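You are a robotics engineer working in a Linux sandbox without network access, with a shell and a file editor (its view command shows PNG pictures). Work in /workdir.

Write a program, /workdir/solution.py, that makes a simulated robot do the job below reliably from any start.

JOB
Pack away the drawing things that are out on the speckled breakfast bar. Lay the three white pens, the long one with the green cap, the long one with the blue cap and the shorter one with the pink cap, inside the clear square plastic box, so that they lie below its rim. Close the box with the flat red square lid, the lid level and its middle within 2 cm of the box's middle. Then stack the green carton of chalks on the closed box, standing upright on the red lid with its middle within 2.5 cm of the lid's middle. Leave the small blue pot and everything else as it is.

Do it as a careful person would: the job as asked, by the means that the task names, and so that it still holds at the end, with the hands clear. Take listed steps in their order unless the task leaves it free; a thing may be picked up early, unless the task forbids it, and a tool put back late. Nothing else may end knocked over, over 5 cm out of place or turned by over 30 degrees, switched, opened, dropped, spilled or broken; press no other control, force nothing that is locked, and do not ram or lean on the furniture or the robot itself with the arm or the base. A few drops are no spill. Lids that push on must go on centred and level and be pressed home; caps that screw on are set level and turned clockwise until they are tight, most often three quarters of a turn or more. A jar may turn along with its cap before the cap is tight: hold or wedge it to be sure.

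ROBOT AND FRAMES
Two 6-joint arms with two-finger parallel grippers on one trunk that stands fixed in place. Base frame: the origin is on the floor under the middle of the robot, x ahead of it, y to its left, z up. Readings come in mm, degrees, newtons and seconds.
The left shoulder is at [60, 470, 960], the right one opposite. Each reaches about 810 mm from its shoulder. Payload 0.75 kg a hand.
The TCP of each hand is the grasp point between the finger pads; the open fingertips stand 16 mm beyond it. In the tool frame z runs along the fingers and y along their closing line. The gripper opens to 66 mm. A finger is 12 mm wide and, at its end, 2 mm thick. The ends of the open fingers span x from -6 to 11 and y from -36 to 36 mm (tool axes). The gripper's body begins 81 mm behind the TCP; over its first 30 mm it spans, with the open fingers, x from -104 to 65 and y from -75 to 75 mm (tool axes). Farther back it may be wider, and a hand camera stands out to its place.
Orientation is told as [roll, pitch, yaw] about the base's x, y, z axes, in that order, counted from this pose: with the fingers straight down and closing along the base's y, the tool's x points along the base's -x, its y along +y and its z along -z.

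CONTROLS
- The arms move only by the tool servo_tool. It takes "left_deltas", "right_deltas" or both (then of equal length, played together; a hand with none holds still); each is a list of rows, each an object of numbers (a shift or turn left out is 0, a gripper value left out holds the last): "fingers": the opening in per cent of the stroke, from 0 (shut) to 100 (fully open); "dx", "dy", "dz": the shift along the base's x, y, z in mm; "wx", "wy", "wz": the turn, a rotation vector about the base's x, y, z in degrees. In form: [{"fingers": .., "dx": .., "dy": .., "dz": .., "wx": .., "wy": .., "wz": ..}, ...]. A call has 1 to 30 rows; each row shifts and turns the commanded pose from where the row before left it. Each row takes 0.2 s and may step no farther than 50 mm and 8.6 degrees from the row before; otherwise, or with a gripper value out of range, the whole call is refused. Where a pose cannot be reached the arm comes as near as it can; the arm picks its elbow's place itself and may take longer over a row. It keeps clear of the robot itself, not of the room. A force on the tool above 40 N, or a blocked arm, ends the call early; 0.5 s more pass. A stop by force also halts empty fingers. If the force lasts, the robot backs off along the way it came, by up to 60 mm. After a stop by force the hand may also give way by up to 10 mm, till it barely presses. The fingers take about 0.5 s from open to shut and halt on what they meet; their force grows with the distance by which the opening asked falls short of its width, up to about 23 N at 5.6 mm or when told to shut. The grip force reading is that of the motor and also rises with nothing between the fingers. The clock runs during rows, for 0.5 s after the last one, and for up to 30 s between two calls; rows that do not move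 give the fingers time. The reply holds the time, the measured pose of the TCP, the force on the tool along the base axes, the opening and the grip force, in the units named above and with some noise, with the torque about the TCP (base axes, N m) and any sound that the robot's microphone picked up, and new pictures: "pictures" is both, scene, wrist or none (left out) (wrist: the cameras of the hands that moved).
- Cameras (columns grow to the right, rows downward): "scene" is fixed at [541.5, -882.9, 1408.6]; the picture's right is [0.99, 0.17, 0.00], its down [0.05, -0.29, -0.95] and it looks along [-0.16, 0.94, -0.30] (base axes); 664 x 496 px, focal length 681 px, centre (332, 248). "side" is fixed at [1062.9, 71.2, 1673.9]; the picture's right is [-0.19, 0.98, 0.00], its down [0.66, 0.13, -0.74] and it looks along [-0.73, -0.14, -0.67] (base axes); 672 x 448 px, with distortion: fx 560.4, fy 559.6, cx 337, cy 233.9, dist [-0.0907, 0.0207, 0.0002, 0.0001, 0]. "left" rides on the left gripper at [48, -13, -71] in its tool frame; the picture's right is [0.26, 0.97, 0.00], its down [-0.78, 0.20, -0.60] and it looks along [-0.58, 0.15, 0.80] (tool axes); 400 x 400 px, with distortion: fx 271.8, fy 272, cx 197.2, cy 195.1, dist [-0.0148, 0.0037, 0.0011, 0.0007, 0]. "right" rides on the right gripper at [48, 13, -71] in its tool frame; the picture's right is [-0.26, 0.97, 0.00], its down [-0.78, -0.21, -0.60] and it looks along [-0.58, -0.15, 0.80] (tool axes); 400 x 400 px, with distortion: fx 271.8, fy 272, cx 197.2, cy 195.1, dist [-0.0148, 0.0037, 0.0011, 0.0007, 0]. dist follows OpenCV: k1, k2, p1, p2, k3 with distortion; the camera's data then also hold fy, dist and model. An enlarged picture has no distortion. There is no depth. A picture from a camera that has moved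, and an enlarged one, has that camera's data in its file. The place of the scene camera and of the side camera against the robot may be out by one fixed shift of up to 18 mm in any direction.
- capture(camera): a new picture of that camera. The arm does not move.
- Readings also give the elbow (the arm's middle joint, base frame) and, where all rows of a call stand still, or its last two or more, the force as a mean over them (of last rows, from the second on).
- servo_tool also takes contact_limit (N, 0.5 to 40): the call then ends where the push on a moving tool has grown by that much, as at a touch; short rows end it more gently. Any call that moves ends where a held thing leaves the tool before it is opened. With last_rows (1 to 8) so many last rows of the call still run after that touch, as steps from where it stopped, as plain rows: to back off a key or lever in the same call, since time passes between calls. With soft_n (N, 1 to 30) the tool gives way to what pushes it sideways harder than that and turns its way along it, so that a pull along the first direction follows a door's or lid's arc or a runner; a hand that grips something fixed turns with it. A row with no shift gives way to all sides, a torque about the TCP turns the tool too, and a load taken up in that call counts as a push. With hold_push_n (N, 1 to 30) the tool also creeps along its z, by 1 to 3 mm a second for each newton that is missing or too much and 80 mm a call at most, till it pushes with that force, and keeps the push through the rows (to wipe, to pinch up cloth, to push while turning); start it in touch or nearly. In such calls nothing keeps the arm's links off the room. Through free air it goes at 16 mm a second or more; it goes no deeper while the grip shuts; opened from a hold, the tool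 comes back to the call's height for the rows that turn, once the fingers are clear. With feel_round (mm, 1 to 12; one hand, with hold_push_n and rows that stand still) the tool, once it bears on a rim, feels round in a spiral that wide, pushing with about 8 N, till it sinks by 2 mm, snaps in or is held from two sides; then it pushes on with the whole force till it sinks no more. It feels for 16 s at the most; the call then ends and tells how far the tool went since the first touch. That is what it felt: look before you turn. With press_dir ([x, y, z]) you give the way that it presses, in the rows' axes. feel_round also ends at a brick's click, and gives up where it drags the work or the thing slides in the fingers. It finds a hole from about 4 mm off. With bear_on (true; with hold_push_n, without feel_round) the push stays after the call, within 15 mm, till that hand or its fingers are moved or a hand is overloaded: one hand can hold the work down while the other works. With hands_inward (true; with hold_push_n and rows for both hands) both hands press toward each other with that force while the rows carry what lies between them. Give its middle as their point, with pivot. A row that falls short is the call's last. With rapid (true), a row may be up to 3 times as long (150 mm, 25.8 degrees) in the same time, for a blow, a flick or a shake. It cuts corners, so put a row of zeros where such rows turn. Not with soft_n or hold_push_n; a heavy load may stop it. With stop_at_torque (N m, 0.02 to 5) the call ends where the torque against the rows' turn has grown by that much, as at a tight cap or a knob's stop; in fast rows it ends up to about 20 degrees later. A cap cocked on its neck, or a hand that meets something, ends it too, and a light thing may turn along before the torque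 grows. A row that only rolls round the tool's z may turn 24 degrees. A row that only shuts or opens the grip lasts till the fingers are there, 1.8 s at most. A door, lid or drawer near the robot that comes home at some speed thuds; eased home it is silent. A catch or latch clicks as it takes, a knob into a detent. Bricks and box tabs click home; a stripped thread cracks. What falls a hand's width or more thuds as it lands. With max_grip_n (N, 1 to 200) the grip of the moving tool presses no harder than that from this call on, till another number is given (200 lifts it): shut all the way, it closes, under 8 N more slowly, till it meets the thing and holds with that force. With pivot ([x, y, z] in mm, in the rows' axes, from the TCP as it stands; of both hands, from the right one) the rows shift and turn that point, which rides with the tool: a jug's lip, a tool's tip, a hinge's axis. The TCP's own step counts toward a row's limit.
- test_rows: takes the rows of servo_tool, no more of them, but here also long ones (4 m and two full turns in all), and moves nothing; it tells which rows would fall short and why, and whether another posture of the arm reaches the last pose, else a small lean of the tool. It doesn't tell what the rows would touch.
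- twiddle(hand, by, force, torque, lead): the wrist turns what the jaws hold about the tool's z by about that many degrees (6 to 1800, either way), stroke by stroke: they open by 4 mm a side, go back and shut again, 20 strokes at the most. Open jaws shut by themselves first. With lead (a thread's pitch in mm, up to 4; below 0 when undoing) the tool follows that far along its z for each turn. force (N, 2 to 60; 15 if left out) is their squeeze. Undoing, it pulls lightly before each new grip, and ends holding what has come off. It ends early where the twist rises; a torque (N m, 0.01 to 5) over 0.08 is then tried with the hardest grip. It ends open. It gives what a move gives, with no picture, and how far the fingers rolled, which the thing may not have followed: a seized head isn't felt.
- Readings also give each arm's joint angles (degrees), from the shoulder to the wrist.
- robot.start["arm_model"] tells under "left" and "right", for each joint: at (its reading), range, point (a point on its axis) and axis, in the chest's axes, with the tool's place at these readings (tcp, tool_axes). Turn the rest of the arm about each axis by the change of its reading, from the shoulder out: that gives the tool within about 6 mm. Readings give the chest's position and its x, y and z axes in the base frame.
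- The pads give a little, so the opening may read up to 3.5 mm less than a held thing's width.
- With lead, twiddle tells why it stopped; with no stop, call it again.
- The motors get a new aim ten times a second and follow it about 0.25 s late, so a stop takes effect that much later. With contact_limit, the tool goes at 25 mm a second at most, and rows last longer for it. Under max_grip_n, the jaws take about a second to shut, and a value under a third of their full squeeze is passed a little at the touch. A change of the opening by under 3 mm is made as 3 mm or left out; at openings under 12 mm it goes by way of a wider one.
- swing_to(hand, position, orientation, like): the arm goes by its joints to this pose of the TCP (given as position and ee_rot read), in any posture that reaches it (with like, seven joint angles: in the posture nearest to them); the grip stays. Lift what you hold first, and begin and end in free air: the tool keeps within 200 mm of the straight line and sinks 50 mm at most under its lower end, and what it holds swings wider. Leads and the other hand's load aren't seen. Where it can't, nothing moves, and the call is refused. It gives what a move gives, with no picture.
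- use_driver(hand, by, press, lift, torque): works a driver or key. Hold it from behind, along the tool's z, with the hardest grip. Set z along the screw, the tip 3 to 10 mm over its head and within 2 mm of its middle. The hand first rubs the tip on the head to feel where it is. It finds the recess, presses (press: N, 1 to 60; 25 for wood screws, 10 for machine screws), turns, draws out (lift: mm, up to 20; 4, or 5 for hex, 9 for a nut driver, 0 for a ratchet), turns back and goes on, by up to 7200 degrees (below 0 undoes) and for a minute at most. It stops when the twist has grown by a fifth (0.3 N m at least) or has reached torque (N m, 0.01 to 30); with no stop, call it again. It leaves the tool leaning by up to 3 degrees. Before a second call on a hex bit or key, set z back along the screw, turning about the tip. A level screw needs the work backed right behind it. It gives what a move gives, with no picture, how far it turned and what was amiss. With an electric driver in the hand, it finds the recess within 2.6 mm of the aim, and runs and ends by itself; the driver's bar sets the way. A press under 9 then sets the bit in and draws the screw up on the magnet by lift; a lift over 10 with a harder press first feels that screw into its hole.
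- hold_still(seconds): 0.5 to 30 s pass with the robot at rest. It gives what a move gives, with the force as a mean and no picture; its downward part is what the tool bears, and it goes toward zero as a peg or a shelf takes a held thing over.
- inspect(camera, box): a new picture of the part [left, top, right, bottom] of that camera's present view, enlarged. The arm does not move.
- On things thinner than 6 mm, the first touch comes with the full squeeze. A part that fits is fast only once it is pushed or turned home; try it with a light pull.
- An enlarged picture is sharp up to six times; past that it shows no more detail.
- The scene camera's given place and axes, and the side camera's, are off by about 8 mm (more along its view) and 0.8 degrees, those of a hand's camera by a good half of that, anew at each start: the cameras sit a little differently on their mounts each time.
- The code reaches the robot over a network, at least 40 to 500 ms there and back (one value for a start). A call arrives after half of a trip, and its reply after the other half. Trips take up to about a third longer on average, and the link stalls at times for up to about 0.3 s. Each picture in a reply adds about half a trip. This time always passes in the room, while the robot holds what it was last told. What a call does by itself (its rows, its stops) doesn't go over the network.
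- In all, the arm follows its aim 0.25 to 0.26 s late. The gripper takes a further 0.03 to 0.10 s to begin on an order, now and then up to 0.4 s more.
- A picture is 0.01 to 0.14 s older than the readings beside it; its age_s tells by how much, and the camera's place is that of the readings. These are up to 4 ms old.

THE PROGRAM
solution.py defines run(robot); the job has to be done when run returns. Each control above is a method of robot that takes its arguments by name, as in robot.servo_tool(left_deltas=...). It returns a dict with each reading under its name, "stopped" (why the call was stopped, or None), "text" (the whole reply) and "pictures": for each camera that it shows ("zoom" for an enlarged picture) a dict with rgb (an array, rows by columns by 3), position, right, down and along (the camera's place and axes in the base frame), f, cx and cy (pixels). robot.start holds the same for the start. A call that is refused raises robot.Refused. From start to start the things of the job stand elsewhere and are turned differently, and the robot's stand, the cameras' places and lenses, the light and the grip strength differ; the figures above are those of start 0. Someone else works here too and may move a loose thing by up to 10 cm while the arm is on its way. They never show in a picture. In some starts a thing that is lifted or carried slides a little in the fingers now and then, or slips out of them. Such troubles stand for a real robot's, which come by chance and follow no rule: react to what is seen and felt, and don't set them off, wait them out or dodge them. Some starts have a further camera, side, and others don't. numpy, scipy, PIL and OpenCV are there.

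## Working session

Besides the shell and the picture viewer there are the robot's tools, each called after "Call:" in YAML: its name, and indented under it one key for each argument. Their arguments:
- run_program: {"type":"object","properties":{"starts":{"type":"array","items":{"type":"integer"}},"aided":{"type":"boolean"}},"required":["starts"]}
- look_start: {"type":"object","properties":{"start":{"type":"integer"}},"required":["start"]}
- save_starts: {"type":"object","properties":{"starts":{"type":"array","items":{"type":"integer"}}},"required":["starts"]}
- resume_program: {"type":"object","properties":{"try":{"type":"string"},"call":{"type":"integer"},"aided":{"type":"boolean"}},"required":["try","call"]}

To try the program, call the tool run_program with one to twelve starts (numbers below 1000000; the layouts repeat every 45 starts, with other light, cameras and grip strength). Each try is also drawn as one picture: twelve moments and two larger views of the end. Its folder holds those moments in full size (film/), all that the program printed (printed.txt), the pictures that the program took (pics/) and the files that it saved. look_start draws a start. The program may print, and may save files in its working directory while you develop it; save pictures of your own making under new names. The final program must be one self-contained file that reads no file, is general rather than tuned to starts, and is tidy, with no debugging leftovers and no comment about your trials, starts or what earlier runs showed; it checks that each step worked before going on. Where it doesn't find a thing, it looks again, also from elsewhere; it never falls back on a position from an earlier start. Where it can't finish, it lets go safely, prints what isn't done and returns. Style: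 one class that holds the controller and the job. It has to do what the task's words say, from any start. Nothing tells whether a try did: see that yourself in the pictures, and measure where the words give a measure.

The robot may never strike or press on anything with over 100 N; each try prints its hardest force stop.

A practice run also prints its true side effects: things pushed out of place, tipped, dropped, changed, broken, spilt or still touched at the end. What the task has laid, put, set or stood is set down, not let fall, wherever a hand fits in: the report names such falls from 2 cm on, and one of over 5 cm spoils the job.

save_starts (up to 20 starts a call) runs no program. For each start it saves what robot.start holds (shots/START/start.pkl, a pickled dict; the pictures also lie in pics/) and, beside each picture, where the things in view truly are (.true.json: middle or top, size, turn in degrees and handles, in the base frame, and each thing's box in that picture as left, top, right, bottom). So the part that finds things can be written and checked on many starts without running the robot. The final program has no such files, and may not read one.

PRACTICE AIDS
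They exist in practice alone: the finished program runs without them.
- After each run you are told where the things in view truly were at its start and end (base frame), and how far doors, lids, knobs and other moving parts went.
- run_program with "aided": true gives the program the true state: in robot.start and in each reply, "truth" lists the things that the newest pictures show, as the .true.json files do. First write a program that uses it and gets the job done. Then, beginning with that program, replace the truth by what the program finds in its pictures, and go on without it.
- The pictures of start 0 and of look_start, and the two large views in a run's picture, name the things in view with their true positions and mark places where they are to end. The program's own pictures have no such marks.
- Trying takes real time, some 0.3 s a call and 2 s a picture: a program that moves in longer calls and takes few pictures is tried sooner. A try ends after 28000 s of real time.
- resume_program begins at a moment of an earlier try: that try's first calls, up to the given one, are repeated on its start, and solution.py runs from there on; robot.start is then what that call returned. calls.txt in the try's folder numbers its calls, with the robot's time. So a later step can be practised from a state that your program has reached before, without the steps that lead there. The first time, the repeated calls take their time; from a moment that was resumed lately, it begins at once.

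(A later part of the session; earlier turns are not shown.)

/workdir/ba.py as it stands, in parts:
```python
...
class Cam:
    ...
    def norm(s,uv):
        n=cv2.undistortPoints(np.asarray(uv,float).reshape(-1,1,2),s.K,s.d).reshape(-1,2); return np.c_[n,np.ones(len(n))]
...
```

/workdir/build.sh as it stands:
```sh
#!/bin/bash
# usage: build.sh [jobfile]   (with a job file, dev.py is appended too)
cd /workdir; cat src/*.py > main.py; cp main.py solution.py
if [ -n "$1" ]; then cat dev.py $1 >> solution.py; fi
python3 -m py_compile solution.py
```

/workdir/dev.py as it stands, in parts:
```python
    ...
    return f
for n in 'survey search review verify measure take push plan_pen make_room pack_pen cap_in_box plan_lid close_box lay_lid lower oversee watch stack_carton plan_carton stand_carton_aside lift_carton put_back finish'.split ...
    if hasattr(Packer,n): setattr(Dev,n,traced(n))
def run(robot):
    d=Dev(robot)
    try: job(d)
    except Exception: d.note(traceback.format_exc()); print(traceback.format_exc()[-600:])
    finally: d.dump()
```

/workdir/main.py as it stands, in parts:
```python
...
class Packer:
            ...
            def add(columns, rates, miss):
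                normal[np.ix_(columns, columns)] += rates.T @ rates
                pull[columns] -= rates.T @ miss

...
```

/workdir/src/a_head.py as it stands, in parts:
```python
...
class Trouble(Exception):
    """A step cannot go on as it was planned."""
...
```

```bash
cd /workdir && cat src/d_find.py
```

```text
    # ------------------------------------------------------------------ finding things

    @staticmethod
    def chroma(view, sigma):
        """Per pixel, the logarithms of red and of blue against green."""
        light = np.log(blur(view.rgb.astype(np.float32), sigma) + 8)
        return light[..., [0, 2]] - light[..., 1:2]

    def colours(self, view):
        """Per colour of the job, how well each pixel fits it (0 to 1), the bar's own tint taken off."""
        if not hasattr(view, "colours"):
            a, b = np.moveaxis(self.chroma(view, 0.7) - np.float32(self.tint[view.hand]), -1, 0)
            grey = blur(view.rgb.astype(np.float32).mean(-1), 0.6)
            size = int(np.clip(2100 / max(view.pose[2, 3] - BAR, 1), 7, 15)) | 1
            speckle = cv2.getStructuringElement(cv2.MORPH_ELLIPSE, (size, size))
            ground = cv2.morphologyEx(grey, cv2.MORPH_CLOSE, speckle)
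            plain = 1 - ramp(cv2.morphologyEx((ground - grey) / (ground + 10), cv2.MORPH_CLOSE, speckle), 0.05, 0.22)
            neutral = (1 - ramp(np.abs(a + 0.3 * b), 0.08, 0.25)) * ramp(grey, 50, 80)
            white = neutral * (0.7 * ramp(b, -0.02, 0.17) + 0.3 * plain)
            red = ramp(a + 0.8 * np.minimum(b, 0), 0.06, 0.9)
            green = ramp(-a - 0.6 * b, 0.1, 0.7)
            view.colours = {
                "red": red / np.maximum(cv2.dilate(red, np.ones((9, 9), np.uint8)), 0.25),
                "green": green,
                "print": cv2.morphologyEx(green, cv2.MORPH_CLOSE, np.ones((15, 15), np.uint8)),
                "blue": ramp(np.minimum(b - 0.2, -1.2 * a - 0.05), 0, 0.4),
                "pink": ramp(np.minimum(a - 0.03, b - 0.08), 0, 0.22) * (1 - ramp(a - b, 0.2, 0.4)),
                "white": white,
                "clear": white + 0.8 * (1 - ramp(np.log(ground + 1), 4.7, 5.55))}
        return view.colours

    def parts(self, name):
        """The convex parts of a thing that stand out: their corners in its own frame, and their colour."""
        half = HALVES[name]
        if name in PENS:
            ring, joint = heading(np.arange(0, 360, 30))[:, [2, 0, 1]] * half[1], PENS[name][2] - half[0]
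            spans = ((-half[0], joint), name), ((joint, half[0]), "white")
            return [(np.vstack([ring + [x, 0, 0] for x in ends]), colour) for ends, colour in spans]
        if name == "box":
            arc = BOX_CORNER * heading(np.linspace(0, 90, 4)) + half - [BOX_CORNER, BOX_CORNER, 0.5]
            points = (corners([1, 1, 1])[:, None] * arc).reshape(-1, 3)
            return [(points - BOX_TAPER * np.sign(points) * [1, 1, 0] * (points[:, 2:] < 0), "white")]
        if name == "lid":
            bevel = (LID / 2 - 0.6, 2.2), (LID / 2 - 2.6, PLATE / 2)
            plate = [corners([reach, reach, rise]) for reach, rise in bevel]
            return [(np.vstack(plate) + (PLUG_DEPTH / 2 - 0.3) * UP, "red")]
        return [(corners(half), "print")]

    def layers(self, name):
        """Level cuts through a thing: colour, height over its middle, span along x, half width, rim."""
        x, y, z = HALVES[name]
        if name in PENS:
            joint = PENS[name][2] - x
            return [(name, 0, (-x, joint), y, 8), ("white", 0, (joint, x), y, 8)]
        return {"box": [("white", h, (-x, x), y, 30) for h in (5 - z, z - 3)],
                "lid": [("red", z, (-x, x), y, 20)],
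                "carton": [("print", h, (-x, x), y, 15) for h in (10 - z, 0, z - 10)]}[name]

    @staticmethod
    def hidden(eye, points, blocks):
        """Which points lie behind one of the blocks as seen from the eye, or from each of several."""
        behind = np.zeros(eye.shape[:-1] + points.shape[:-1], bool)
        for t, half in blocks.values():
            start = ((eye - t[:3, 3]) @ t[:3, :3])[..., None, :]
            run = (points - t[:3, 3]) @ t[:3, :3] - start + 1e-6
            middle, spread = -start / run, np.abs(half / run)
            enter, leave = (middle - spread).max(-1), (middle + spread).min(-1)
            behind = behind | ((enter < leave) & (enter < 0.99) & (leave > 0))
        return behind

    def screens(self, name):
        """The things that can hide this one."""
        lying = [pen for pen in PENS if not self.holder(pen)]
        return self.thing_blocks([name, *lying] + ["box"] * (name not in PENS or name not in lying))

    def visible(self, view, points, name):
        """Which points of a thing the view shows past the fingers, the other arm and the other things."""
        seen = self.sample(view.open, self.project(view, points))
        seen[seen] = ~self.hidden(view.pose[:3, 3], points[seen], {**self.screens(name), **view.blocks})
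        return seen

    def guesses(self, name, views, middle, reach):
        """The best level poses of a thing round this middle, from its colours in the views."""
        cell = 2.5 if name in PENS else 4.0
        size = np.hypot(*HALVES[name][:2]) + 30
        axes = [np.arange(-r - size, r + size, cell) + m for m, r in zip(middle, np.broadcast_to(reach, 2))]
        shape, span = tuple(map(len, axes)), np.arange(-int(size / cell), int(size / cell) + 1) * cell
        evidence = []
        for colour, height, *_ in self.layers(name):
            points = grid(*axes, [middle[2] + height])
            total, count = np.zeros((2, len(points)), np.float32)
            for view in views:
                seen = self.visible(view, points, name) & ((points[:, 0] > self.edge) | (colour != "white"))
                total[seen] += self.sample(self.colours(view)[colour], self.project(view, points[seen]))
                count += seen
            evidence.append(((total + 0.03) / (count + 0.1)).reshape(shape))
        yaws = np.arange(0, {"box": 90, "lid": 90, "carton": 180}.get(name, 360), 5)
        best, best_yaw = np.full(shape, -1.0), np.zeros(shape)
        for yaw in yaws:
            x, y, _ = (grid(span, span, [0]) @ about(2, yaw)).T.reshape(3, len(span), -1)
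            scores = []
            for image, (_, _, (low, high), half, rim) in zip(evidence, self.layers(name)):
                out = np.maximum.reduce([low - x, x - high, np.abs(y) - half])
                core, ring = 1 - ramp(out, -cell, 0), ramp(out, 0, cell) * (out < rim)
                scores.append(cv2.filter2D(image, -1, np.float32(core / core.sum() - 0.7 * ring / ring.sum())))
            score = (np.mean(scores, 0) + np.min(scores, 0)) / 2
            best_yaw[score > best] = yaw
            best = np.maximum(best, score)
        spots = grid(*axes, [middle[2]]).reshape(*shape, 3)
        best[np.any(np.abs(spots - middle)[..., :2] > reach, -1) | (spots[..., 0] < self.edge)] = -1
        found = []
        while len(found) < 3 and best.max() > 0.12:
            at = np.unravel_index(best.argmax(), shape)
            found.append(pose(spots[at], about(2, best_yaw[at])))
            best[np.linalg.norm(spots - spots[at], axis=-1) < 25] = -1
        return found

    def outline(self, view, points, spacing=4.0):
        """Points along the outline of a convex part in a view, and the outward normals in the picture."""
        pixels = self.project(view, points)
        ring = cv2.convexHull(np.float32(pixels), returnPoints=False)[:, 0]
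        runs = pixels[np.roll(ring, -1)] - pixels[ring]
        marks = np.r_[0, np.cumsum(np.linalg.norm(runs, axis=1))]
        where = np.linspace(0, marks[-1], int(np.clip(marks[-1] / spacing, 1, 1200)), endpoint=False)
        side, share = np.divmod(np.interp(where, marks, np.arange(len(marks))), 1)
        side, share = np.minimum(side.astype(int), len(ring) - 1), share[:, None]
        spots = points[ring[side]] * (1 - share) + points[np.roll(ring, -1)[side]] * share
        return spots, unit(runs[side] + 1e-9)[:, ::-1] * [1, -1]

    def fit(self, name, views, start, freedom, reach=9.0):
        """Fit a thing's outline to the views; the columns of freedom say how it may shift and turn.

        Returns its pose, how many spots of the outline are in sight, what share of them was met,
        how loosely they fix the pose, and how well the inside of each part has its colour.
        """
        parts, t = self.parts(name), start
        swell = np.array([SWELL.get(colour, (0.0, 0.4)) for _, colour in parts])
        prior = np.linalg.inv(block_diag(freedom @ freedom.T, np.diag(swell[:, 1] ** 2)))
        for reach in (reach, reach, 0.6 * reach, 0.4 * reach, 3.0, 2.5):
            rates, miss, count = [np.zeros((0, len(prior)))], [np.zeros(0)], 0
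            for view in views:
                for k, (part, colour) in enumerate(parts):
                    points, normals = self.outline(view, carry(t, part))
                    seen = self.visible(view, points, name)
                    if not seen.any():
                        continue
                    points, normals = points[seen], normals[seen]
                    pixels = self.project(view, points) + swell[k, 0] * normals
                    image = self.colours(view)["clear" if name == "box" else colour]
                    shift, fall = self.find_steps(image, pixels, normals, round(2 * reach) / 2)
                    rate = self.pose_rates(self.pixel_rates(view, points), points, t[:3, 3])
                    rate = np.c_[np.sum(rate * normals[..., None], 1), np.eye(len(parts))[[k] * len(points)]]
                    good, count = fall > (0.15 if colour == "white" else 0.2), count + len(points)
                    rates.append(rate[good])
                    miss.append(shift[good])
            rates, miss, step = np.vstack(rates), np.concatenate(miss), np.zeros(len(prior))
            gone = np.r_[offset(start, t), np.zeros(len(parts))]
            for scale in (2 * reach, reach, reach / 2, max(reach / 3, 1.2)):
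                weight = 0.4 / (1 + ((rates @ step - miss) / scale) ** 2) ** 2
                normal = (rates.T * weight) @ rates + prior
                step = np.linalg.solve(normal, (rates.T * weight) @ miss - prior @ gone)
            t = moved(t, step[:3], step[3:6])
        found = Record(pose=t, count=count, met=np.sum(np.abs(rates @ step - miss) < 1.6) / (count + 5),
                       doubt=np.sqrt(np.linalg.eigvalsh(np.linalg.inv(normal)[:6, :6]).max()),
                       fillings=self.fillings(name, views, t))
        found.filling = min(found.fillings, default=1.0)
        found.good = found.met > 0.5 and found.filling > (0.42 if found.met > 0.75 else 0.55)
        return found

    def fillings(self, name, views, t):
        """For each part in sight, how well the views show its colour where it would be at this pose."""
        shares = []
        for part, colour in self.parts(name):
            inside = part.mean(0) + grid(*[np.linspace(-0.4, 0.4, 5)] * 3) * np.ptp(part, axis=0) * [1, 0.7, 0.7]
            points = carry(t, inside)
            values = np.concatenate([self.sample(self.colours(view)[colour], self.project(view, points))
                                     [self.visible(view, points, name)] for view in views])
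            if len(values) >= 10:
                shares.append(values.mean())
        return shares

    def bare_share(self, name, view):
        """The share of a thing's outline inside which the view shows neither its colour nor glare."""
        bare, colours = [np.zeros(5)], self.colours(view)
        for part, colour in self.parts(name):
            points, normals = self.outline(view, carry(self.things[name], part))
            depths = np.array([3, 6.5] if name in PENS else [4, 7, 10])[:, None, None]
            inner = points - depths * (normals @ view.pose[:3, :2].T)
            inside = self.sample(np.maximum(colours[colour], colours["white"]), self.project(view, inner))
            bare.append(inside.max(0)[self.visible(view, inner, name).all(0)] < 0.3)
        return np.concatenate(bare).mean()

    def find(self, name, views, middle, reach):
        """Look for a thing in these views, round a place; says whether it is now known."""
        rests = [0.0]
        if name == "lid":
            rests = [POT_HEIGHT, BOX_HEIGHT - PLUG_DEPTH / 2, 0.0]
        elif name == "carton" and self.packed == set(PENS):
            rests.append(BOX_HEIGHT + PLATE)
        elif self.near_box(name):
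            rests.append(BOX_HEIGHT)
        heights = BAR + HALVES[name][2] + np.array(rests)
        guesses = [guess for z in heights for guess in self.guesses(name, views, np.r_[middle[:2], z], reach)]
        freedom = 10 * (LOOSE if name == "lid" else LEVEL)
        spins = {"carton": about(2, [0, 60, 120]), "lid": turn(18 * heading([0, 90, 180, 270]))}.get(name, [])
        others = (self.fit(name, views, guess @ pose(rotation=spin), 3 * freedom, 27.0).pose
                  for guess in guesses for spin in spins)
        if name in self.things and name not in PENS:
            last = self.things[name]
            guesses.append(last if name == "lid" else levelled(last, heights[np.abs(heights - last[2, 3]).argmin()]))
        fits = []
        for starts in (guesses, others):
            if not any(f.met > 0.8 for f in fits):
                fits += [self.fit(name, views, start, freedom) for start in starts]
                fits = [f for f in fits if f.good and f.doubt < 2.5 and len(f.fillings) == len(self.parts(name))]
        if fits:
            self.know(name, max(fits, key=lambda f: f.met * f.filling).pose)
        return bool(fits)

    def know(self, name, t):
        """Note where a thing is; the box goes along with its seated lid, and the pens with their box."""
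        if name == "lid" and self.closed() and self.seated(t):
            lid = self.things["lid"]
            self.know("box", levelled(t, 0) @ np.linalg.inv(levelled(lid, 0)) @ self.things["box"])
        if name == "lid" and "pot" in self.things and abs(t[2, 3] - BAR - POT_HEIGHT - HALVES["lid"][2]) < 5:
            if np.linalg.norm(t[:2, 3] - self.things["pot"][:2, 3]) > 25:
                self.things["pot"] = levelled(t, BAR + POT_HEIGHT / 2)
        if name == "box" and name in self.things:
            t = t @ pose(rotation=about(2, -90 * np.round(yaw_of(np.linalg.inv(self.things[name]) @ t) / 90)))
            for pen in self.packed:
                self.things[pen] = t @ np.linalg.inv(self.things[name]) @ self.things[pen]
        self.things[name] = t
        self.lost.discard(name)

    def apart(self, a, b):
        return np.linalg.norm(self.things[a][:2, 3] - self.things[b][:2, 3])

    def near_box(self, name):
        """Whether this is a pen that was last known in, over or beside the box."""
        return name in PENS and {name, "box", "pot"} <= set(self.things) and self.apart(name, "box") < BOX

    def on_rim(self, name):
        return bool(self.things[name][2, 3] > BAR + BOX_HEIGHT)

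    def review(self, view, target=None):
        """Check the known places against a view; says whether it shows the target in its place.

        The place of a pen or the lid is trimmed from a steep view. Raises Trouble if a thing seems to
        have gone, twice a step at the most: after that it is the view that misleads.
        """
        confirmed, gone = False, set()
        for name in set(THINGS) - self.packed - self.lost - ({"box"} if self.closed() else set()):
            t = self.things[name]
            dip = unit(view.pose[:3, 3] - t[:3, 3])[2]
            if self.holder(name) or dip < 0.25:
                continue
            found, bare = self.fit(name, [view], t, 3 * LEVEL), self.bare_share(name, view) > 0.22
            shift, trims = np.abs(offset(t, found.pose)).max(), name not in ("box", "carton") and dip > 0.5
            if not found.good:
                if found.count >= 45 and (bare or (found.met < 0.2 and name != "box")):
                    gone.add(name)
            elif shift > (5 if name == target and found.doubt < 1.2 and not trims else 10):
                gone.add(name)
            elif name == target and found.doubt < 2 and not bare:
                confirmed = True
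                if trims:
                    self.know(name, found.pose)
        gone = {name for name in gone if self.alarms[name] < 2}
        self.alarms.update(gone)
        self.lost |= gone
        if gone:
            raise Trouble("not seen where expected: " + ", ".join(map(called, sorted(gone))))
        return confirmed

    def cap_in_box(self, name, view):
        """Whether the view shows a pen's cap through the box's opening and over its floor."""
        box, half = self.things["box"], BOX / 2 - BOX_WALL
        spots = carry(box, grid(*[np.arange(2 - half, half, 1.5)] * 2, [12 - BOX_HEIGHT / 2]))
        pixels = self.project(view, spots)
        at_rim = carry(np.linalg.inv(box), self.cast(view, pixels, BAR + BOX_HEIGHT))
        seen = self.visible(view, spots, "box") & (np.abs(at_rim[:, :2]).max(1) < half)
        area = 1.5 ** 2 * np.sum(seen & (self.sample(self.colours(view)[name], pixels) > 0.6))
        return area > 0.25 * PENS[name][1] * PENS[name][2]

    # ------------------------------------------------------------------ looking round

    def viewpoint(self, hand, points, screens, distances, rises, alone):
        """The merit and the joints of the best free pose from which a hand's camera sees the points."""
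        far, rise, azimuth, roll = grid(distances, rises, np.arange(0, 360, 24), np.arange(0, 360, 30)).T
        axes = about(2, azimuth + 7 * rise) @ about(1, 90 + rise) @ about(2, roll)
        cameras = pose(points.mean(0) - far[:, None] * (axes @ unit(np.array([0.0, -0.1, 1.0]))), axes)
        q = self.joints_for(hand, cameras @ np.linalg.inv(self.mount(hand)))
        free = (self.leeway(q) > 4) & (np.abs(q[:, 3]) < 80)
        free[free] = self.clearance(hand, q[free], STROKE, alone=alone) > 25
        if not free.any():
            return -np.inf, None
        q, cameras = q[free], cameras[free]
        picture = self.robot.start["pictures"][hand]
        eye = Record(hand=hand, rgb=picture["rgb"], lens=self.lens(picture), gap=STROKE, pose=cameras)
        screens = {**screens, **({} if alone else self.arm_blocks(OTHER[hand]))}
        seen = self.sample(self.open_part(eye), self.project(eye, points))
        seen &= ~self.hidden(cameras[:, :3, 3], points, screens)
        before = np.array(self.looked_from[hand][-8:] + [np.full(6, 999.0)])
        novelty = np.minimum(np.linalg.norm((q[:, None] - before) * JOINT_COST, axis=2).min(1), 45)
        merit = (150 * seen.mean(1) + novelty - 40 * cameras[:, 2, 2] - 0.05 * far[free]
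                 - 0.3 * np.linalg.norm((q - self.joints(hand)) * JOINT_COST, axis=1))
        return merit.max(), q[merit.argmax()]

    def look(self, points, screens, hands=HANDS, distances=(270, 330, 400), rises=(40, 55, 70, 85), alone=True):
        """Bring the better placed of these hands' cameras to see the points, and take a picture.

        With alone, the other arm makes way unless it holds something.
        """
        alone = alone and not any(self.held.values())
        options = [(*self.viewpoint(hand, points, screens, distances, rises, alone), hand)
                   for hand in hands if not self.held[hand]]
        _, q, hand = max(options, key=lambda option: option[0], default=(0, None, None))
        if q is None:
            raise Trouble("no camera can be brought to look there")
        if alone:
            self.rest(OTHER[hand])
        self.looked_from[hand].append(q)
        self.travel(hand, q)
        self.set_gap(hand, STROKE)
        return self.snap(hand)

    def look_at(self, name, **options):
        """Take a picture of a thing from a new place; the box from low down if the lid is over it."""
        points = carry(self.things[name], grid(*[[-1.2, -0.6, 0, 0.6, 1.2]] * 2, [-1, 1]) * HALVES[name])
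        if name == "box" and "lid" in self.things and self.apart("lid", "box") < 90:
            options = {"rises": (18, 26, 34), **options}
        return self.look(points, self.screens(name), **options)

    def verify(self, name, hand):
        """See a thing in its place while this hand stays near it; returns the hand that saw it."""
        if self.review(self.snap(hand), name):
            return hand
        for _ in range(2):
            if self.review(self.look_at(name, hands=[OTHER[hand]], alone=False, distances=(270, 350, 430, 520)), name):
                return OTHER[hand]
        self.lost.add(name)
        raise Trouble(f"{called(name)} is not to be seen in its place")

    def unseen_spots(self, name, views, middle, reach):
        """A patch of the least seen places where a thing could be, near the middle."""
        spots = grid(*(np.arange(m - r, m + r + 1, 27) for m, r in zip(middle, reach)), [BAR + HALVES[name][2]])
        spots = spots[spots[:, 0] > self.edge]
        for t, half in self.screens(name).values():
            spots = spots[self.block_distance(spots, t, half) > 0]
        times = sum((self.visible(view, spots, name) for view in views), np.zeros(len(spots)))
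        spots = spots[times <= np.percentile(times, 10)]
        away = np.linalg.norm(spots[:, :2] - self.things.get(name, pose([*middle, 0]))[:2, 3], axis=1)
        return spots[np.linalg.norm(spots - spots[away.argmin()], axis=1) < 170]

    def search(self, name, views=()):
        """Look for a thing from one new place after another till two looks agree, first where it was last.

        If the free hand alone does not find it there, the other sets its load down for the next search.
        """
        self.lost.add(name)
        views, known, loaded = list(views), name in self.things, [hand for hand in HANDS if self.held[hand]]
        if self.near_box(name):
            views += [self.look_at("box", rises=(70, 85)) for _ in range(2)]
            on_rim = self.find(name, views, self.things["box"][:2, 3], BOX) and self.on_rim(name)
            if not on_rim and any(self.cap_in_box(name, view) for view in views):
                return self.note_packed(name)
            self.lost.add(name)
        for attempt in range(0 if known else 4, 4 if loaded else 11):
            middle, reach = (self.things[name][:2, 3], (135, 135)) if attempt < 4 else (WORK_MIDDLE, WORK_REACH)
            with suppress(Trouble):
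                if attempt >= 2:
                    views.append(self.look(self.unseen_spots(name, views, middle, reach), self.screens(name)))
                elif attempt or not views:
                    views.append(self.look_at(name))
                if self.find(name, views, middle, reach):
                    self.lost.add(name)
                    views.append(self.look_at(name))
                    if self.find(name, views, self.things[name][:2, 3], 20):
                        return
        for hand in loaded:
            self.put_back(hand)
        raise Trouble(f"{called(name)} was not found")

    def survey(self):
        """Look over the near middle of the bar with both hands, calibrate them and find the things."""
        self.fences = {"low": (pose([750, 0, 1000]), [500, 900, 100]), "far": (pose([830, 0, 1200]), [300, 900, 500]),
                       **{hand: (pose([650, -780 * MIRROR[hand], 1200]), [300, 380, 300]) for hand in HANDS}}
        views = []
        for hand in sorted(HANDS, key=lambda hand: abs(self.reading[hand + "_position"][1])):
            for x, y in ((400, 0), (400, 170), (540, 150), (580, 0), (540, -130), (400, -180), (370, -60), (450, 60)):
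                spots = grid([-90, -30, 30, 90], [-90, -30, 30, 90], [0]) + [x, -MIRROR[hand] * y, BAR]
                views.append(self.look(spots, {}, [hand], (310, 360, 410)))
        self.build_map(views)
        views = [view for view in views if view.placed]
        self.lost = {name for name in THINGS if not self.find(name, views, WORK_MIDDLE, WORK_REACH)}
        self.merge_views(views)
        self.search_lost(THINGS)
        self.things["pot"] = levelled(self.things["lid"], BAR + POT_HEIGHT / 2)
        self.fence_in()

    def search_lost(self, names):
        for name in names:
            if name in self.lost:
                self.search(name)
                if "pot" in self.things:
                    self.fence_in()

    def fence_in(self):
        """Keep the arms out of the parts of the bar where nothing of the job has been."""
        self.been += [self.things[name][:2, 3] for name in ("pot", "box", "carton", *PENS)]
        x, y = np.array(self.been).T
        back = x[0] + 135
        side = y[x > back - 110].min(initial=y[1]) - 95
        self.fences = {"back": (pose([back + 400, side - 400, 1200]), [400, 400, 400]),
                       "right": (pose([self.edge + 440, y.min() - 700, 1000]), [400, 400, 180])}
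```

```bash
cd /workdir && sed -i 's/stand_carton_aside lift_carton/stand_carton_aside draw_out lift_carton/' dev.py && cat > j_force2.py <<'E'
import os
def job(d):
    s=int(os.getcwd().split('start')[-1]) if 'start' in os.getcwd() else int(os.environ.get('S',0))
    plan_pen,find,pen_place=d.plan_pen,d.find,d.pen_place
    first={}
    def moved_by(n):
        first.setdefault(n,d.things[n][:3,3].copy()); return np.linalg.norm(first[n]-d.things[n][:3,3])
    if s in (57,5): d.plan_pen=lambda n: None if n==('green' if s==57 else 'blue') and moved_by(n)<45 else plan_pen(n)
    if s==24: d.plan_pen=lambda n: None if n=='pink' and moved_by(n)<35 else plan_pen(n)
    if s==13:
        d.draw_out=lambda n: False
        d.plan_pen=lambda n: None if n=='pink' and np.linalg.norm(d.things['pink'][:3,3]-d.things['carton'][:3,3])<180 else plan_pen(n)
    if s in (8,17):
        once=[]
        stop_by=d.stop_by
        def sb(hand,tool):
            r=stop_by(hand,tool)
            if d.held[hand] and d.held[hand].name=='green' and not once:
                once.append(1); d.lost.add('lid'); raise Trouble('injected: lid gone')
            return r
        d.stop_by=sb
        if s==8: d.find=lambda n,*a: False if n=='lid' and any(d.held.values()) else find(n,*a)
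    d.run()
E
./build.sh j_force2.py; ls runs/021_start57; grep -n "getcwd" -r dev.py j_*.py | head; head -c 600 runs/021_start13/dev.txt
```

```text
calls.txt
dev.txt
film
film.png
log.pkl
pics
printed.txt
solution.py
state.pkl
j_fault.py:9:    s=int(os.getcwd().split('start')[-1]) if 'start' in os.getcwd() else int(os.environ.get('S',0)); F=dict(FAULTS.get(s,{})); way={}; late={}
j_force.py:3:    s=int(os.getcwd().split('start')[-1]) if 'start' in os.getcwd() else int(os.environ.get('S',0))
j_force2.py:3:    s=int(os.getcwd().split('start')[-1]) if 'start' in os.getcwd() else int(os.environ.get('S',0))
[0 t0 w0]  > survey
[3 t7 w20]   snap right #0 False  q [ 48  11  63  16  68 138]
[5 t10 w29]   snap right #1 False  q [ 50 -21 101   1  59 132]
[7 t13 w38]   snap right #2 False  q [ 28  -6  91  24  51 109]
[10 t24 w69]   snap right #3 False  q [  58   19   53  -39   69 -136]
[12 t27 w76]   snap right #4 False  q [  57   28   38  -19   62 -162]
[14 t30 w84]   snap right #5 False  q [ 86  10  84 -67  57 -97]
[16 t33 w92]   snap right #6 False  q [  97   37   51  -72   96 -105]
[18 t36 w100]   snap right #7 False  q [  76   20   61  -55   93 -101]
[21 t48 w132]   snap left #8 False  q [35 -4 92
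```

Call:
run_program:
  starts: [57,5,24,13,8,17]
  aided: true

```text
start 57: the program ran to its end; ended at 98 s after 37 calls; force stops 0; side effects: none; picture: runs/022_start57/film.png
truly, at the start (base frame, mm): green felt pen middle [362.0, -230.0, 916.0], turned 90.0 degrees; food box middle [451.0, -113.0, 945.0], turned -90.0 degrees; blue felt pen middle [362.0, 20.0, 916.0], turned 90.0 degrees; pink marker pen middle [550.0, -148.0, 917.0], turned 0.0 degrees; food box lid middle [450.0, -350.0, 966.0], turned 0.0 degrees; chalks box middle [521.0, -239.0, 1000.0], turned 0.0 degrees; snack pot middle [450.0, -350.0, 935.0], turned 0.0 degrees
truly, at the end (base frame, mm): green felt pen middle [362.0, -230.0, 916.0], turned 90.0 degrees; food box middle [451.0, -113.0, 945.0], turned -90.0 degrees; blue felt pen middle [362.0, 20.0, 916.0], turned 90.0 degrees; pink marker pen middle [550.0, -148.0, 917.0], turned 0.0 degrees; food box lid middle [450.0, -350.0, 966.0], turned 0.0 degrees; chalks box middle [521.0, -239.0, 1000.0], turned 0.0 degrees; snack pot middle [450.0, -350.0, 935.0], turned 0.0 degrees
Trouble: no hand can get at the green pen.
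Trouble: no hand can get at the green pen.
Trouble: no hand can get at the green pen.
Trouble: no hand can get at the green pen.
Not done: the green pen is not in the box; the blue pen is not in the box; the pink pen is not in the box; the box is not closed; the carton does not stand on the lid.

start 5: the program ran to its end; ended at 569 s after 235 calls; force stops 0; side effects: none; picture: runs/022_start5/film.png
truly, at the start (base frame, mm): green felt pen middle [362.0, -180.0, 916.0], turned 90.0 degrees; food box middle [417.0, -40.0, 945.0], turned -175.0 degrees; blue felt pen middle [362.0, 70.0, 916.0], turned 90.0 degrees; pink marker pen middle [550.0, -98.0, 917.0], turned 0.0 degrees; food box lid middle [450.0, -300.0, 966.0], turned 0.0 degrees; chalks box middle [674.0, -122.0, 1000.0], turned 0.0 degrees; snack pot middle [450.0, -300.0, 935.0], turned 0.0 degrees
truly, at the end (base frame, mm): green felt pen middle [409.0, -45.0, 920.0], turned 48.0 degrees; food box middle [417.0, -40.0, 945.0], turned -175.0 degrees; blue felt pen middle [424.0, -43.0, 932.0], turned 138.0 degrees; pink marker pen middle [433.0, 24.0, 921.0], turned 92.0 degrees; food box lid middle [416.0, -41.0, 981.0], turned 5.0 degrees; chalks box middle [415.0, -37.0, 1078.0], turned -10.0 degrees; snack pot middle [450.0, -300.0, 935.0], turned 0.0 degrees
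truly, parts that move: near bar stool seat turns from -180 (shut) to 180 (open) degrees: -0 at the start, -0 to -0 on the way, -0 at the end
Trouble: the carton has slid in the fingers.
The pens are in the box, the lid is on and the carton stands on it.

start 24: the program ran to its end; ended at 458 s after 226 calls; force stops 0; side effects: none; picture: runs/022_start24/film.png
truly, at the start (base frame, mm): green felt pen middle [312.0, 20.0, 916.0], turned 90.0 degrees; food box middle [399.0, 169.0, 945.0], turned 88.0 degrees; blue felt pen middle [312.0, 270.0, 916.0], turned 90.0 degrees; pink marker pen middle [500.0, 102.0, 917.0], turned 0.0 degrees; food box lid middle [400.0, -100.0, 966.0], turned 0.0 degrees; chalks box middle [565.0, 80.0, 1000.0], turned 0.0 degrees; dumpling press lever middle [380.0, -589.0, 1023.0], turned to 105.0 degrees (shut 0.0, open 105.0); lettuce heart middle [514.0, -524.0, 942.0], turned 0.0 degrees; lettuce heart middle [521.0, -466.0, 940.0], turned 3.0 degrees; dumpling press middle [380.0, -692.0, 935.0], turned 0.0 degrees; salad board middle [515.0, -490.0, 915.0], turned 0.0 degrees; filled dumpling wrapper middle [550.0, -655.0, 931.0], turned 0.0 degrees; snack pot middle [400.0, -100.0, 935.0], turned 0.0 degrees; blue-sprig dumpling plate middle [550.0, -690.0, 919.0], turned 86.0 degrees; filled dumpling wrapper middle [550.0, -725.0, 931.0], turned 0.0 degrees
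truly, at the end (base frame, mm): green felt pen middle [401.0, 166.0, 920.0], turned 132.0 degrees; food box middle [399.0, 169.0, 945.0], turned 88.0 degrees; blue felt pen middle [394.0, 170.0, 933.0], turned 47.0 degrees; pink marker pen middle [389.0, 233.0, 921.0], turned -91.0 degrees; food box lid middle [399.0, 166.0, 981.0], turned -2.0 degrees; chalks box middle [397.0, 162.0, 1078.0], turned 29.0 degrees; dumpling press lever middle [380.0, -589.0, 1023.0], turned to 105.0 degrees (shut 0.0, open 105.0); lettuce heart middle [521.0, -466.0, 940.0], turned 3.0 degrees; lettuce heart middle [514.0, -524.0, 942.0], turned 0.0 degrees; salad board middle [515.0, -490.0, 915.0], turned 0.0 degrees; dumpling press middle [380.0, -692.0, 935.0], turned 0.0 degrees; snack pot middle [400.0, -100.0, 935.0], turned 0.0 degrees
truly, parts that move: dumpling press lever turns from 0 (shut) to 105 (open) degrees: 105 at the start, 105 to 105 on the way, 105 at the end; near bar stool seat turns from -180 (shut) to 180 (open) degrees: -0 at the start, -0 to -0 on the way, -0 at the end
The pens are in the box, the lid is on and the carton stands on it.

start 13: the program ran to its end; ended at 467 s after 226 calls; force stops 0; side effects: none; picture: runs/022_start13/film.png
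truly, at the start (base frame, mm): green felt pen middle [312.0, -230.0, 916.0], turned 90.0 degrees; food box middle [390.0, -106.0, 945.0], turned -168.0 degrees; blue felt pen middle [312.0, 20.0, 916.0], turned 90.0 degrees; pink marker pen middle [500.0, -148.0, 917.0], turned 0.0 degrees; food box lid middle [400.0, -350.0, 966.0], turned 0.0 degrees; chalks box middle [592.0, -201.0, 1000.0], turned 0.0 degrees; snack pot middle [400.0, -350.0, 935.0], turned 0.0 degrees
truly, at the end (base frame, mm): green felt pen middle [391.0, -104.0, 920.0], turned 147.0 degrees; food box middle [389.0, -105.0, 945.0], turned -168.0 degrees; blue felt pen middle [388.0, -107.0, 934.0], turned 58.0 degrees; pink marker pen middle [363.0, -91.0, 941.0], turned -22.0 degrees; food box lid middle [392.0, -106.0, 981.0], turned 12.0 degrees; chalks box middle [392.0, -105.0, 1078.0], turned -10.0 degrees; snack pot middle [400.0, -350.0, 935.0], turned 0.0 degrees
truly, parts that move: near bar stool seat turns from -180 (shut) to 180 (open) degrees: -0 at the start, -0 to -0 on the way, -0 at the end
The pens are in the box, the lid is on and the carton stands on it.

start 8: the program ran to its end; ended at 527 s after 245 calls; force stops 0; side effects: none; picture: runs/022_start8/film.png
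truly, at the start (base frame, mm): green felt pen middle [362.0, -230.0, 916.0], turned 90.0 degrees; food box middle [428.0, -110.0, 945.0], turned -160.0 degrees; blue felt pen middle [362.0, 20.0, 916.0], turned 90.0 degrees; pink marker pen middle [550.0, -148.0, 917.0], turned 0.0 degrees; food box lid middle [450.0, -350.0, 966.0], turned 0.0 degrees; chalks box middle [709.0, -223.0, 1000.0], turned 0.0 degrees; snack pot middle [450.0, -350.0, 935.0], turned 0.0 degrees
truly, at the end (base frame, mm): green felt pen middle [426.0, -111.0, 920.0], turned 65.0 degrees; food box middle [428.0, -110.0, 945.0], turned -160.0 degrees; blue felt pen middle [429.0, -109.0, 934.0], turned 155.0 degrees; pink marker pen middle [440.0, -85.0, 942.0], turned 66.0 degrees; food box lid middle [427.0, -110.0, 981.0], turned 20.0 degrees; chalks box middle [425.0, -109.0, 1078.0], turned -20.0 degrees; snack pot middle [450.0, -350.0, 935.0], turned 0.0 degrees
truly, parts that move: near bar stool seat turns from -180 (shut) to 180 (open) degrees: -0 at the start, -0 to -0 on the way, -0 at the end
Trouble: injected: lid gone.
Trouble: the lid was not found.
Trouble: not seen where expected: the pink pen.
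The pens are in the box, the lid is on and the carton stands on it.

start 17: the program ran to its end; ended at 526 s after 235 calls; force stops 0; side effects: none; picture: runs/022_start17/film.png
truly, at the start (base frame, mm): green felt pen middle [362.0, 70.0, 916.0], turned 90.0 degrees; food box middle [400.0, 184.0, 945.0], turned 180.0 degrees; blue felt pen middle [362.0, 320.0, 916.0], turned 90.0 degrees; pink marker pen middle [550.0, 152.0, 917.0], turned 0.0 degrees; food box lid middle [450.0, -50.0, 966.0], turned 0.0 degrees; chalks box middle [676.0, 137.0, 1000.0], turned 0.0 degrees; dumpling press lever middle [430.0, -539.0, 1023.0], turned to 105.0 degrees (shut 0.0, open 105.0); dumpling press middle [430.0, -642.0, 935.0], turned 0.0 degrees; lettuce heart middle [564.0, -474.0, 942.0], turned 0.0 degrees; lettuce heart middle [571.0, -416.0, 940.0], turned 3.0 degrees; salad board middle [565.0, -440.0, 915.0], turned 0.0 degrees; snack pot middle [450.0, -50.0, 935.0], turned 0.0 degrees; filled dumpling wrapper middle [600.0, -605.0, 931.0], turned 0.0 degrees; blue-sprig dumpling plate middle [600.0, -640.0, 919.0], turned 86.0 degrees; filled dumpling wrapper middle [600.0, -675.0, 931.0], turned 0.0 degrees
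truly, at the end (base frame, mm): green felt pen middle [406.0, 174.0, 920.0], turned 140.0 degrees; food box middle [400.0, 184.0, 945.0], turned 180.0 degrees; blue felt pen middle [397.0, 184.0, 932.0], turned 45.0 degrees; pink marker pen middle [337.0, 179.0, 921.0], turned 0.0 degrees; food box lid middle [397.0, 182.0, 981.0], turned 0.0 degrees; chalks box middle [399.0, 180.0, 1078.0], turned 30.0 degrees; dumpling press lever middle [430.0, -539.0, 1023.0], turned to 105.0 degrees (shut 0.0, open 105.0); dumpling press middle [430.0, -642.0, 935.0], turned 0.0 degrees; lettuce heart middle [564.0, -474.0, 942.0], turned 0.0 degrees; lettuce heart middle [571.0, -416.0, 940.0], turned 3.0 degrees; salad board middle [565.0, -440.0, 915.0], turned 0.0 degrees
truly, parts that move: dumpling press lever turns from 0 (shut) to 105 (open) degrees: 105 at the start, 105 to 105 on the way, 105 at the end; near bar stool seat turns from -180 (shut) to 180 (open) degrees: -0 at the start, -0 to -0 on the way, -0 at the end
Trouble: injected: lid gone.
Trouble: the blue pen has slid in the fingers.
The pens are in the box, the lid is on and the carton stands on it.
```

```bash
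cd /workdir && tail -60 runs/022_start57/dev.txt | cut -c1-200; echo; grep -n "draw_out\|make_room\|stand_carton\|TROUBLE" runs/022_start{5,24,13,8,17}/dev.txt | cut -c1-200
```

```text
[35 t67 w188]   < make_room False
[35 t67 w188]  < pack_pen TROUBLE no hand can get at the green pen
[35 t67 w188]  > pack_pen green
[35 t67 w188]   > make_room green -inf
[35 t67 w188]    know box [456.5 -82.5 945. ] yaw 1.4 tilt 0.0 [-0.5 22.   0.   0.   0.   0. ]
[35 t67 w188]    know box [456.1 -64.5 945. ] yaw 1.4 tilt 0.0 [-1. 40.  0.  0.  0.  0.]
[35 t67 w188]    > draw_out green
[35 t67 w189]     know green [ 390.3 -223.3  916.5] yaw 0.9 tilt 0.0 [20.  0.  0.  0.  0.  0.]
[35 t67 w189]     know green [ 390.3 -243.3  916.5] yaw 0.9 tilt 0.0 [ 20. -20.   0.   0.   0.   0.]
[35 t67 w189]     know green [ 390.3 -203.3  916.5] yaw 0.9 tilt 0.0 [20. 20.  0.  0.  0.  0.]
[35 t67 w189]     know green [ 390.3 -263.3  916.5] yaw 0.9 tilt 0.0 [ 20. -40.   0.   0.   0.   0.]
[35 t67 w189]    < draw_out False
[35 t67 w189]    > stand_carton_aside green
[35 t67 w189]     know carton [ 528.4 -230.  2000. ] yaw 0.8 tilt 0.0 [   0.    0. 1000.    0.    0.    0.]
[35 t67 w189]     > plan_lid
[35 t67 w189]     < plan_lid merit 13.1 right
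[35 t67 w189]     know box [456.5 -82.5 945. ] yaw 1.4 tilt 0.0 [-0.5 22.   0.   0.   0.   0. ]
[35 t67 w189]     know box [456.1 -64.5 945. ] yaw 1.4 tilt 0.0 [-1. 40.  0.  0.  0.  0.]
[35 t67 w189]    < stand_carton_aside False
[35 t67 w189]   < make_room False
[35 t67 w189]  < pack_pen TROUBLE no hand can get at the green pen
[35 t67 w189]  > pack_pen green
[35 t67 w189]   > make_room green -inf
[35 t67 w189]    know box [456.5 -82.5 945. ] yaw 1.4 tilt 0.0 [-0.5 22.   0.   0.   0.   0. ]
[35 t67 w189]    know box [456.1 -64.5 945. ] yaw 1.4 tilt 0.0 [-1. 40.  0.  0.  0.  0.]
[35 t67 w189]    > draw_out green
[35 t67 w189]     know green [ 390.3 -223.3  916.5] yaw 0.9 tilt 0.0 [20.  0.  0.  0.  0.  0.]
[35 t67 w189]     know green [ 390.3 -243.3  916.5] yaw 0.9 tilt 0.0 [ 20. -20.   0.   0.   0.   0.]
[35 t67 w189]     know green [ 390.3 -203.3  916.5] yaw 0.9 tilt 0.0 [20. 20.  0.  0.  0.  0.]
[35 t67 w189]     know green [ 390.3 -263.3  916.5] yaw 0.9 tilt 0.0 [ 20. -40.   0.   0.   0.   0.]
[35 t67 w189]    < draw_out False
[35 t67 w189]    > stand_carton_aside green
[35 t67 w189]     know carton [ 528.4 -230.  2000. ] yaw 0.8 tilt 0.0 [   0.    0. 1000.    0.    0.    0.]
[35 t67 w189]     > plan_lid
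[35 t67 w189]     < plan_lid merit 13.1 right
[35 t67 w189]     know box [456.5 -82.5 945. ] yaw 1.4 tilt 0.0 [-0.5 22.   0.   0.   0.   0. ]
[35 t67 w189]     know box [456.1 -64.5 945. ] yaw 1.4 tilt 0.0 [-1. 40.  0.  0.  0.  0.]
[35 t67 w190]    < stand_carton_aside False
[35 t67 w190]   < make_room False
[35 t67 w190]  < pack_pen TROUBLE no hand can get at the green pen
[35 t67 w190]  > pack_pen green
[35 t67 w190]   > make_room green -inf
[35 t67 w190]    know box [456.5 -82.5 945. ] yaw 1.4 tilt 0.0 [-0.5 22.   0.   0.   0.   0. ]
[35 t67 w190]    know box [456.1 -64.5 945. ] yaw 1.4 tilt 0.0 [-1. 40.  0.  0.  0.  0.]
[35 t67 w190]    > draw_out green
[35 t67 w190]     know green [ 390.3 -223.3  916.5] yaw 0.9 tilt 0.0 [20.  0.  0.  0.  0.  0.]
[35 t67 w190]     know green [ 390.3 -243.3  916.5] yaw 0.9 tilt 0.0 [ 20. -20.   0.   0.   0.   0.]
[35 t67 w190]     know green [ 390.3 -203.3  916.5] yaw 0.9 tilt 0.0 [20. 20.  0.  0.  0.  0.]
[35 t67 w190]     know green [ 390.3 -263.3  916.5] yaw 0.9 tilt 0.0 [ 20. -40.   0.   0.   0.   0.]
[35 t67 w190]    < draw_out False
[35 t67 w190]    > stand_carton_aside green
[35 t67 w190]     know carton [ 528.4 -230.  2000. ] yaw 0.8 tilt 0.0 [   0.    0. 1000.    0.    0.    0.]
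[35 t67 w190]     > plan_lid
[35 t67 w190]     < plan_lid merit 13.1 right
[35 t67 w190]     know box [456.5 -82.5 945. ] yaw 1.4 tilt 0.0 [-0.5 22.   0.   0.   0.   0. ]
[35 t67 w190]     know box [456.1 -64.5 945. ] yaw 1.4 tilt 0.0 [-1. 40.  0.  0.  0.  0.]
[35 t67 w190]    < stand_carton_aside False
[35 t67 w190]   < make_room False
[35 t67 w190]  < pack_pen TROUBLE no hand can get at the green pen
[35 t67 w190]  > finish

runs/022_start5/dev.txt:66:[60 t160 w387]   > make_room blue -inf
runs/022_start5/dev.txt:70:[60 t160 w387]    > draw_out blue
runs/022_start5/dev.txt:102:[74 t194 w473]    < draw_out True
runs/022_start5/dev.txt:103:[74 t194 w473]   < make_room True
runs/022_start5/dev.txt:331:[220 t528 w1438]     < watch TROUBLE the carton has slid in the fingers
runs/022_start5/dev.txt:332:[220 t528 w1438]    < oversee TROUBLE the carton has slid in the fingers
runs/022_start5/dev.txt:333:[220 t528 w1438]   < lower TROUBLE the carton has slid in the fingers
runs/022_start5/dev.txt:334:[220 t528 w1438]  < stack_carton TROUBLE the carton has slid in the fingers
runs/022_start24/dev.txt:118:[92 t202 w507]   > make_room pink -inf
runs/022_start24/dev.txt:123:[92 t202 w507]    > draw_out pink
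runs/022_start24/dev.txt:151:[107 t233 w584]    < draw_out True
runs/022_start24/dev.txt:152:[107 t233 w584]   < make_room True
runs/022_start13/dev.txt:107:[86 t187 w485]   > make_room pink -inf
runs/022_start13/dev.txt:112:[86 t187 w485]    > stand_carton_aside pink
runs/022_start13/dev.txt:193:[105 t232 w603]    < stand_carton_aside True
runs/022_start13/dev.txt:194:[105 t232 w603]   < make_room True
runs/022_start8/dev.txt:46:[50 t124 w301]  < pack_pen TROUBLE injected: lid gone
runs/022_start8/dev.txt:53:[60 t148 w366]  < search TROUBLE the lid was not found
runs/022_start8/dev.txt:166:[125 t292 w780]    < review TROUBLE not seen where expected: the pink pen
runs/022_start8/dev.txt:167:[125 t292 w780]   < take TROUBLE not seen where expected: the pink pen
runs/022_start8/dev.txt:168:[125 t292 w780]  < pack_pen TROUBLE not seen where expected: the pink pen
runs/022_start17/dev.txt:47:[49 t127 w309]  < pack_pen TROUBLE injected: lid gone
runs/022_start17/dev.txt:99:[82 t206 w527]    < watch TROUBLE the blue pen has slid in the fingers
runs/022_start17/dev.txt:100:[82 t206 w527]   < oversee TROUBLE the blue pen has slid in the fingers
runs/022_start17/dev.txt:101:[82 t206 w527]  < pack_pen TROUBLE the blue pen has slid in the fingers
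```

```bash
cd /workdir && cat t_pen.py; cat al.py; cat slip.py | head -40
```

```text
# one pen is displaced as the someone does it; can it be planned?
from t_plan import *
def surface(n,t): return carry(t,grid(*[np.linspace(-h,h,2+int(h/5)) for h in HALVES[n]]))
def stub(p,out):
    p.push=lambda *a:out.append('push'); p.search=lambda *a:None; ly=p.things['pot'][1,3]
    p.map=Record(rim=np.int32((np.array([[p.edge,ly-150],[880,ly+50],[750,ly+500],[p.edge,ly+500]])-MAP_ORIGIN)[:,::-1])[:,None])
    T={}
    def take(plan,*a):
        n=plan.load.name; p.held[plan.hand]=Record(name=n,pose=plan.load.pose,origin=p.things[n],plan=plan); T[plan.hand]=p.things[n]@np.linalg.inv(plan.load.pose); out.append('take%.0f'%plan.merit); return plan.hand
    def put(hand,t=None):
        l=p.held[hand]; t=l.origin if t is None else t; out.append('aside %s %s'%(l.name,np.round(t[:2,3]-p.things[l.name][:2,3]))); p.things[l.name]=t; p.held[hand]=None; T.clear(); p.fence_in()
    tool=p.tool; p.tool=lambda h:T[h] if h in T else tool(h); p.slide=lambda h,t,*a:T.update({h:t})
    p.let_go=lambda h,g:put(h,moved(T[h]@p.held[h].pose,-3*UP))
    p.lift_carton=p.take=take; p.put_back=put
def case(k):
    rng=np.random.default_rng(k); s=k%30; p=world(s); i=(k//30+k)%3; n=list(PENS)[i]
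    for m,yaw in zip(list(PENS)[:i],(45,135)): p.things[m]=p.things['box']@pose(rotation=about(2,yaw)); p.note_packed(m)
    while True:
        d=rng.uniform(45,90)*heading(rng.uniform(0,360)); t=moved(p.things[n],d)
        if t[0,3]>p.edge+45 and min(p.block_distance(surface(n,t),u,HALVES[o],BOX_CORNER*(o=='box')).min() for o,u in p.things.items() if o!=n)>4: break
    p.things[n]=t; p.fence_in(); return p,s,n,d
def solve(p,n):
    out=[]; stub(p,out)
    for _ in range(5):
        plan=p.plan_pen(n)
        if not ((not plan or plan.merit<3) and p.make_room(n,merit_of(plan))): break
    return out+['%.0f'%plan.merit if plan else 'NONE']
if __name__=='__main__':
    ks=range(int(sys.argv[1]),int(sys.argv[2])) if sys.argv[1]!='k' else map(int,sys.argv[2:])
    for k in ks:
        p,s,n,d=case(k); t=time.time(); print(k,s,n,np.round(d[:2]),', '.join(solve(p,n)),'(%.0fs)'%(time.time()-t),flush=True)
# list the alarms of runs: view number, and what the following search found
import sys,re
for r in sys.argv[1:]:
    L=open(r+'/dev.txt').read().split('\n'); last=None; print(r)
    for i,l in enumerate(L):
        m=re.search(r'snap \w+ #(\d+)',l)
        if m: last=m.group(1)
        if 'TROUBLE' in l and 'TROUBLE' not in L[i-1]:
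            k=next((x for x in L[i:] if ' know ' in x),'')
            print('  view',last,l.split(']')[0]+']',l.split('<')[1].strip()[:70],'|',k[k.find('know'):][:12],k[k.rfind('['):] if 'seen' in l else '')
        if '!!' in l: print('    ',l[:200])
# believed vs true place of things while they are held / jumps of resting things
from sv import *
import sys
TN={'lid':'food box lid','carton':'chalks box','box':'food box','green':'green felt pen','blue':'blue felt pen','pink':'pink marker pen'}
for run in sys.argv[1:]:
    p,views,log=state(run); T=[]; cur={}; jumps=[]
    for i,(c,a,r) in enumerate(log):
        for t in r.get('truth') or []:
            o=cur.get(t['name'])
            if o and t['name'] in [*TN.values(),'snack pot'] and o['centre'][2]==t['centre'][2] and o['centre'][2] in (916,917,945,966,1000,935) and np.linalg.norm(np.subtract(o['centre'],t['centre']))>24: jumps.append((i,t['name'],np.subtract(t['centre'],o['centre'])[:2].tolist()))
            cur[t['name']]=t
        T.append({t['name']:t for t in r.get('truth') or []})
    first=next(th for i,v,th in views if len(th)>=7)
    ns=[n for n in TN if TN[n] in T[0]]
    A=np.array([T[0][TN[n]]['centre'][:2] for n in ns],float); B=np.array([first[n][:2,3] for n in ns])
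    U,S,Vt=np.linalg.svd((B-B.mean(0)).T@(A-A.mean(0))); R=U@Vt; d=B.mean(0)-R@A.mean(0)
    out={}
    for k,(i,v,th) in enumerate(views):
        for n in TN:
            if n in th and TN[n] in T[i] and abs(th[n][2,3]-first[n][2,3])>24 and not (n=='carton' and abs(th[n][2,3]-1077.5)<1.5):
                t=T[i][TN[n]]; c=np.array(t['centre'],float); c[:2]=R@c[:2]+d
                tilt=np.degrees(np.arccos(abs(th[n][2,0 if n in PENS else 2]).clip(0,1)))
                out.setdefault(n,[]).append('%.0f/%.0f'%(np.linalg.norm(c-th[n][:3,3]),abs(min(t['tilt'],180-t['tilt'])-tilt)))
    print(run[5:],'; '.join(n+' '+' '.join(x) for n,x in out.items()),'JUMPS',jumps)
```

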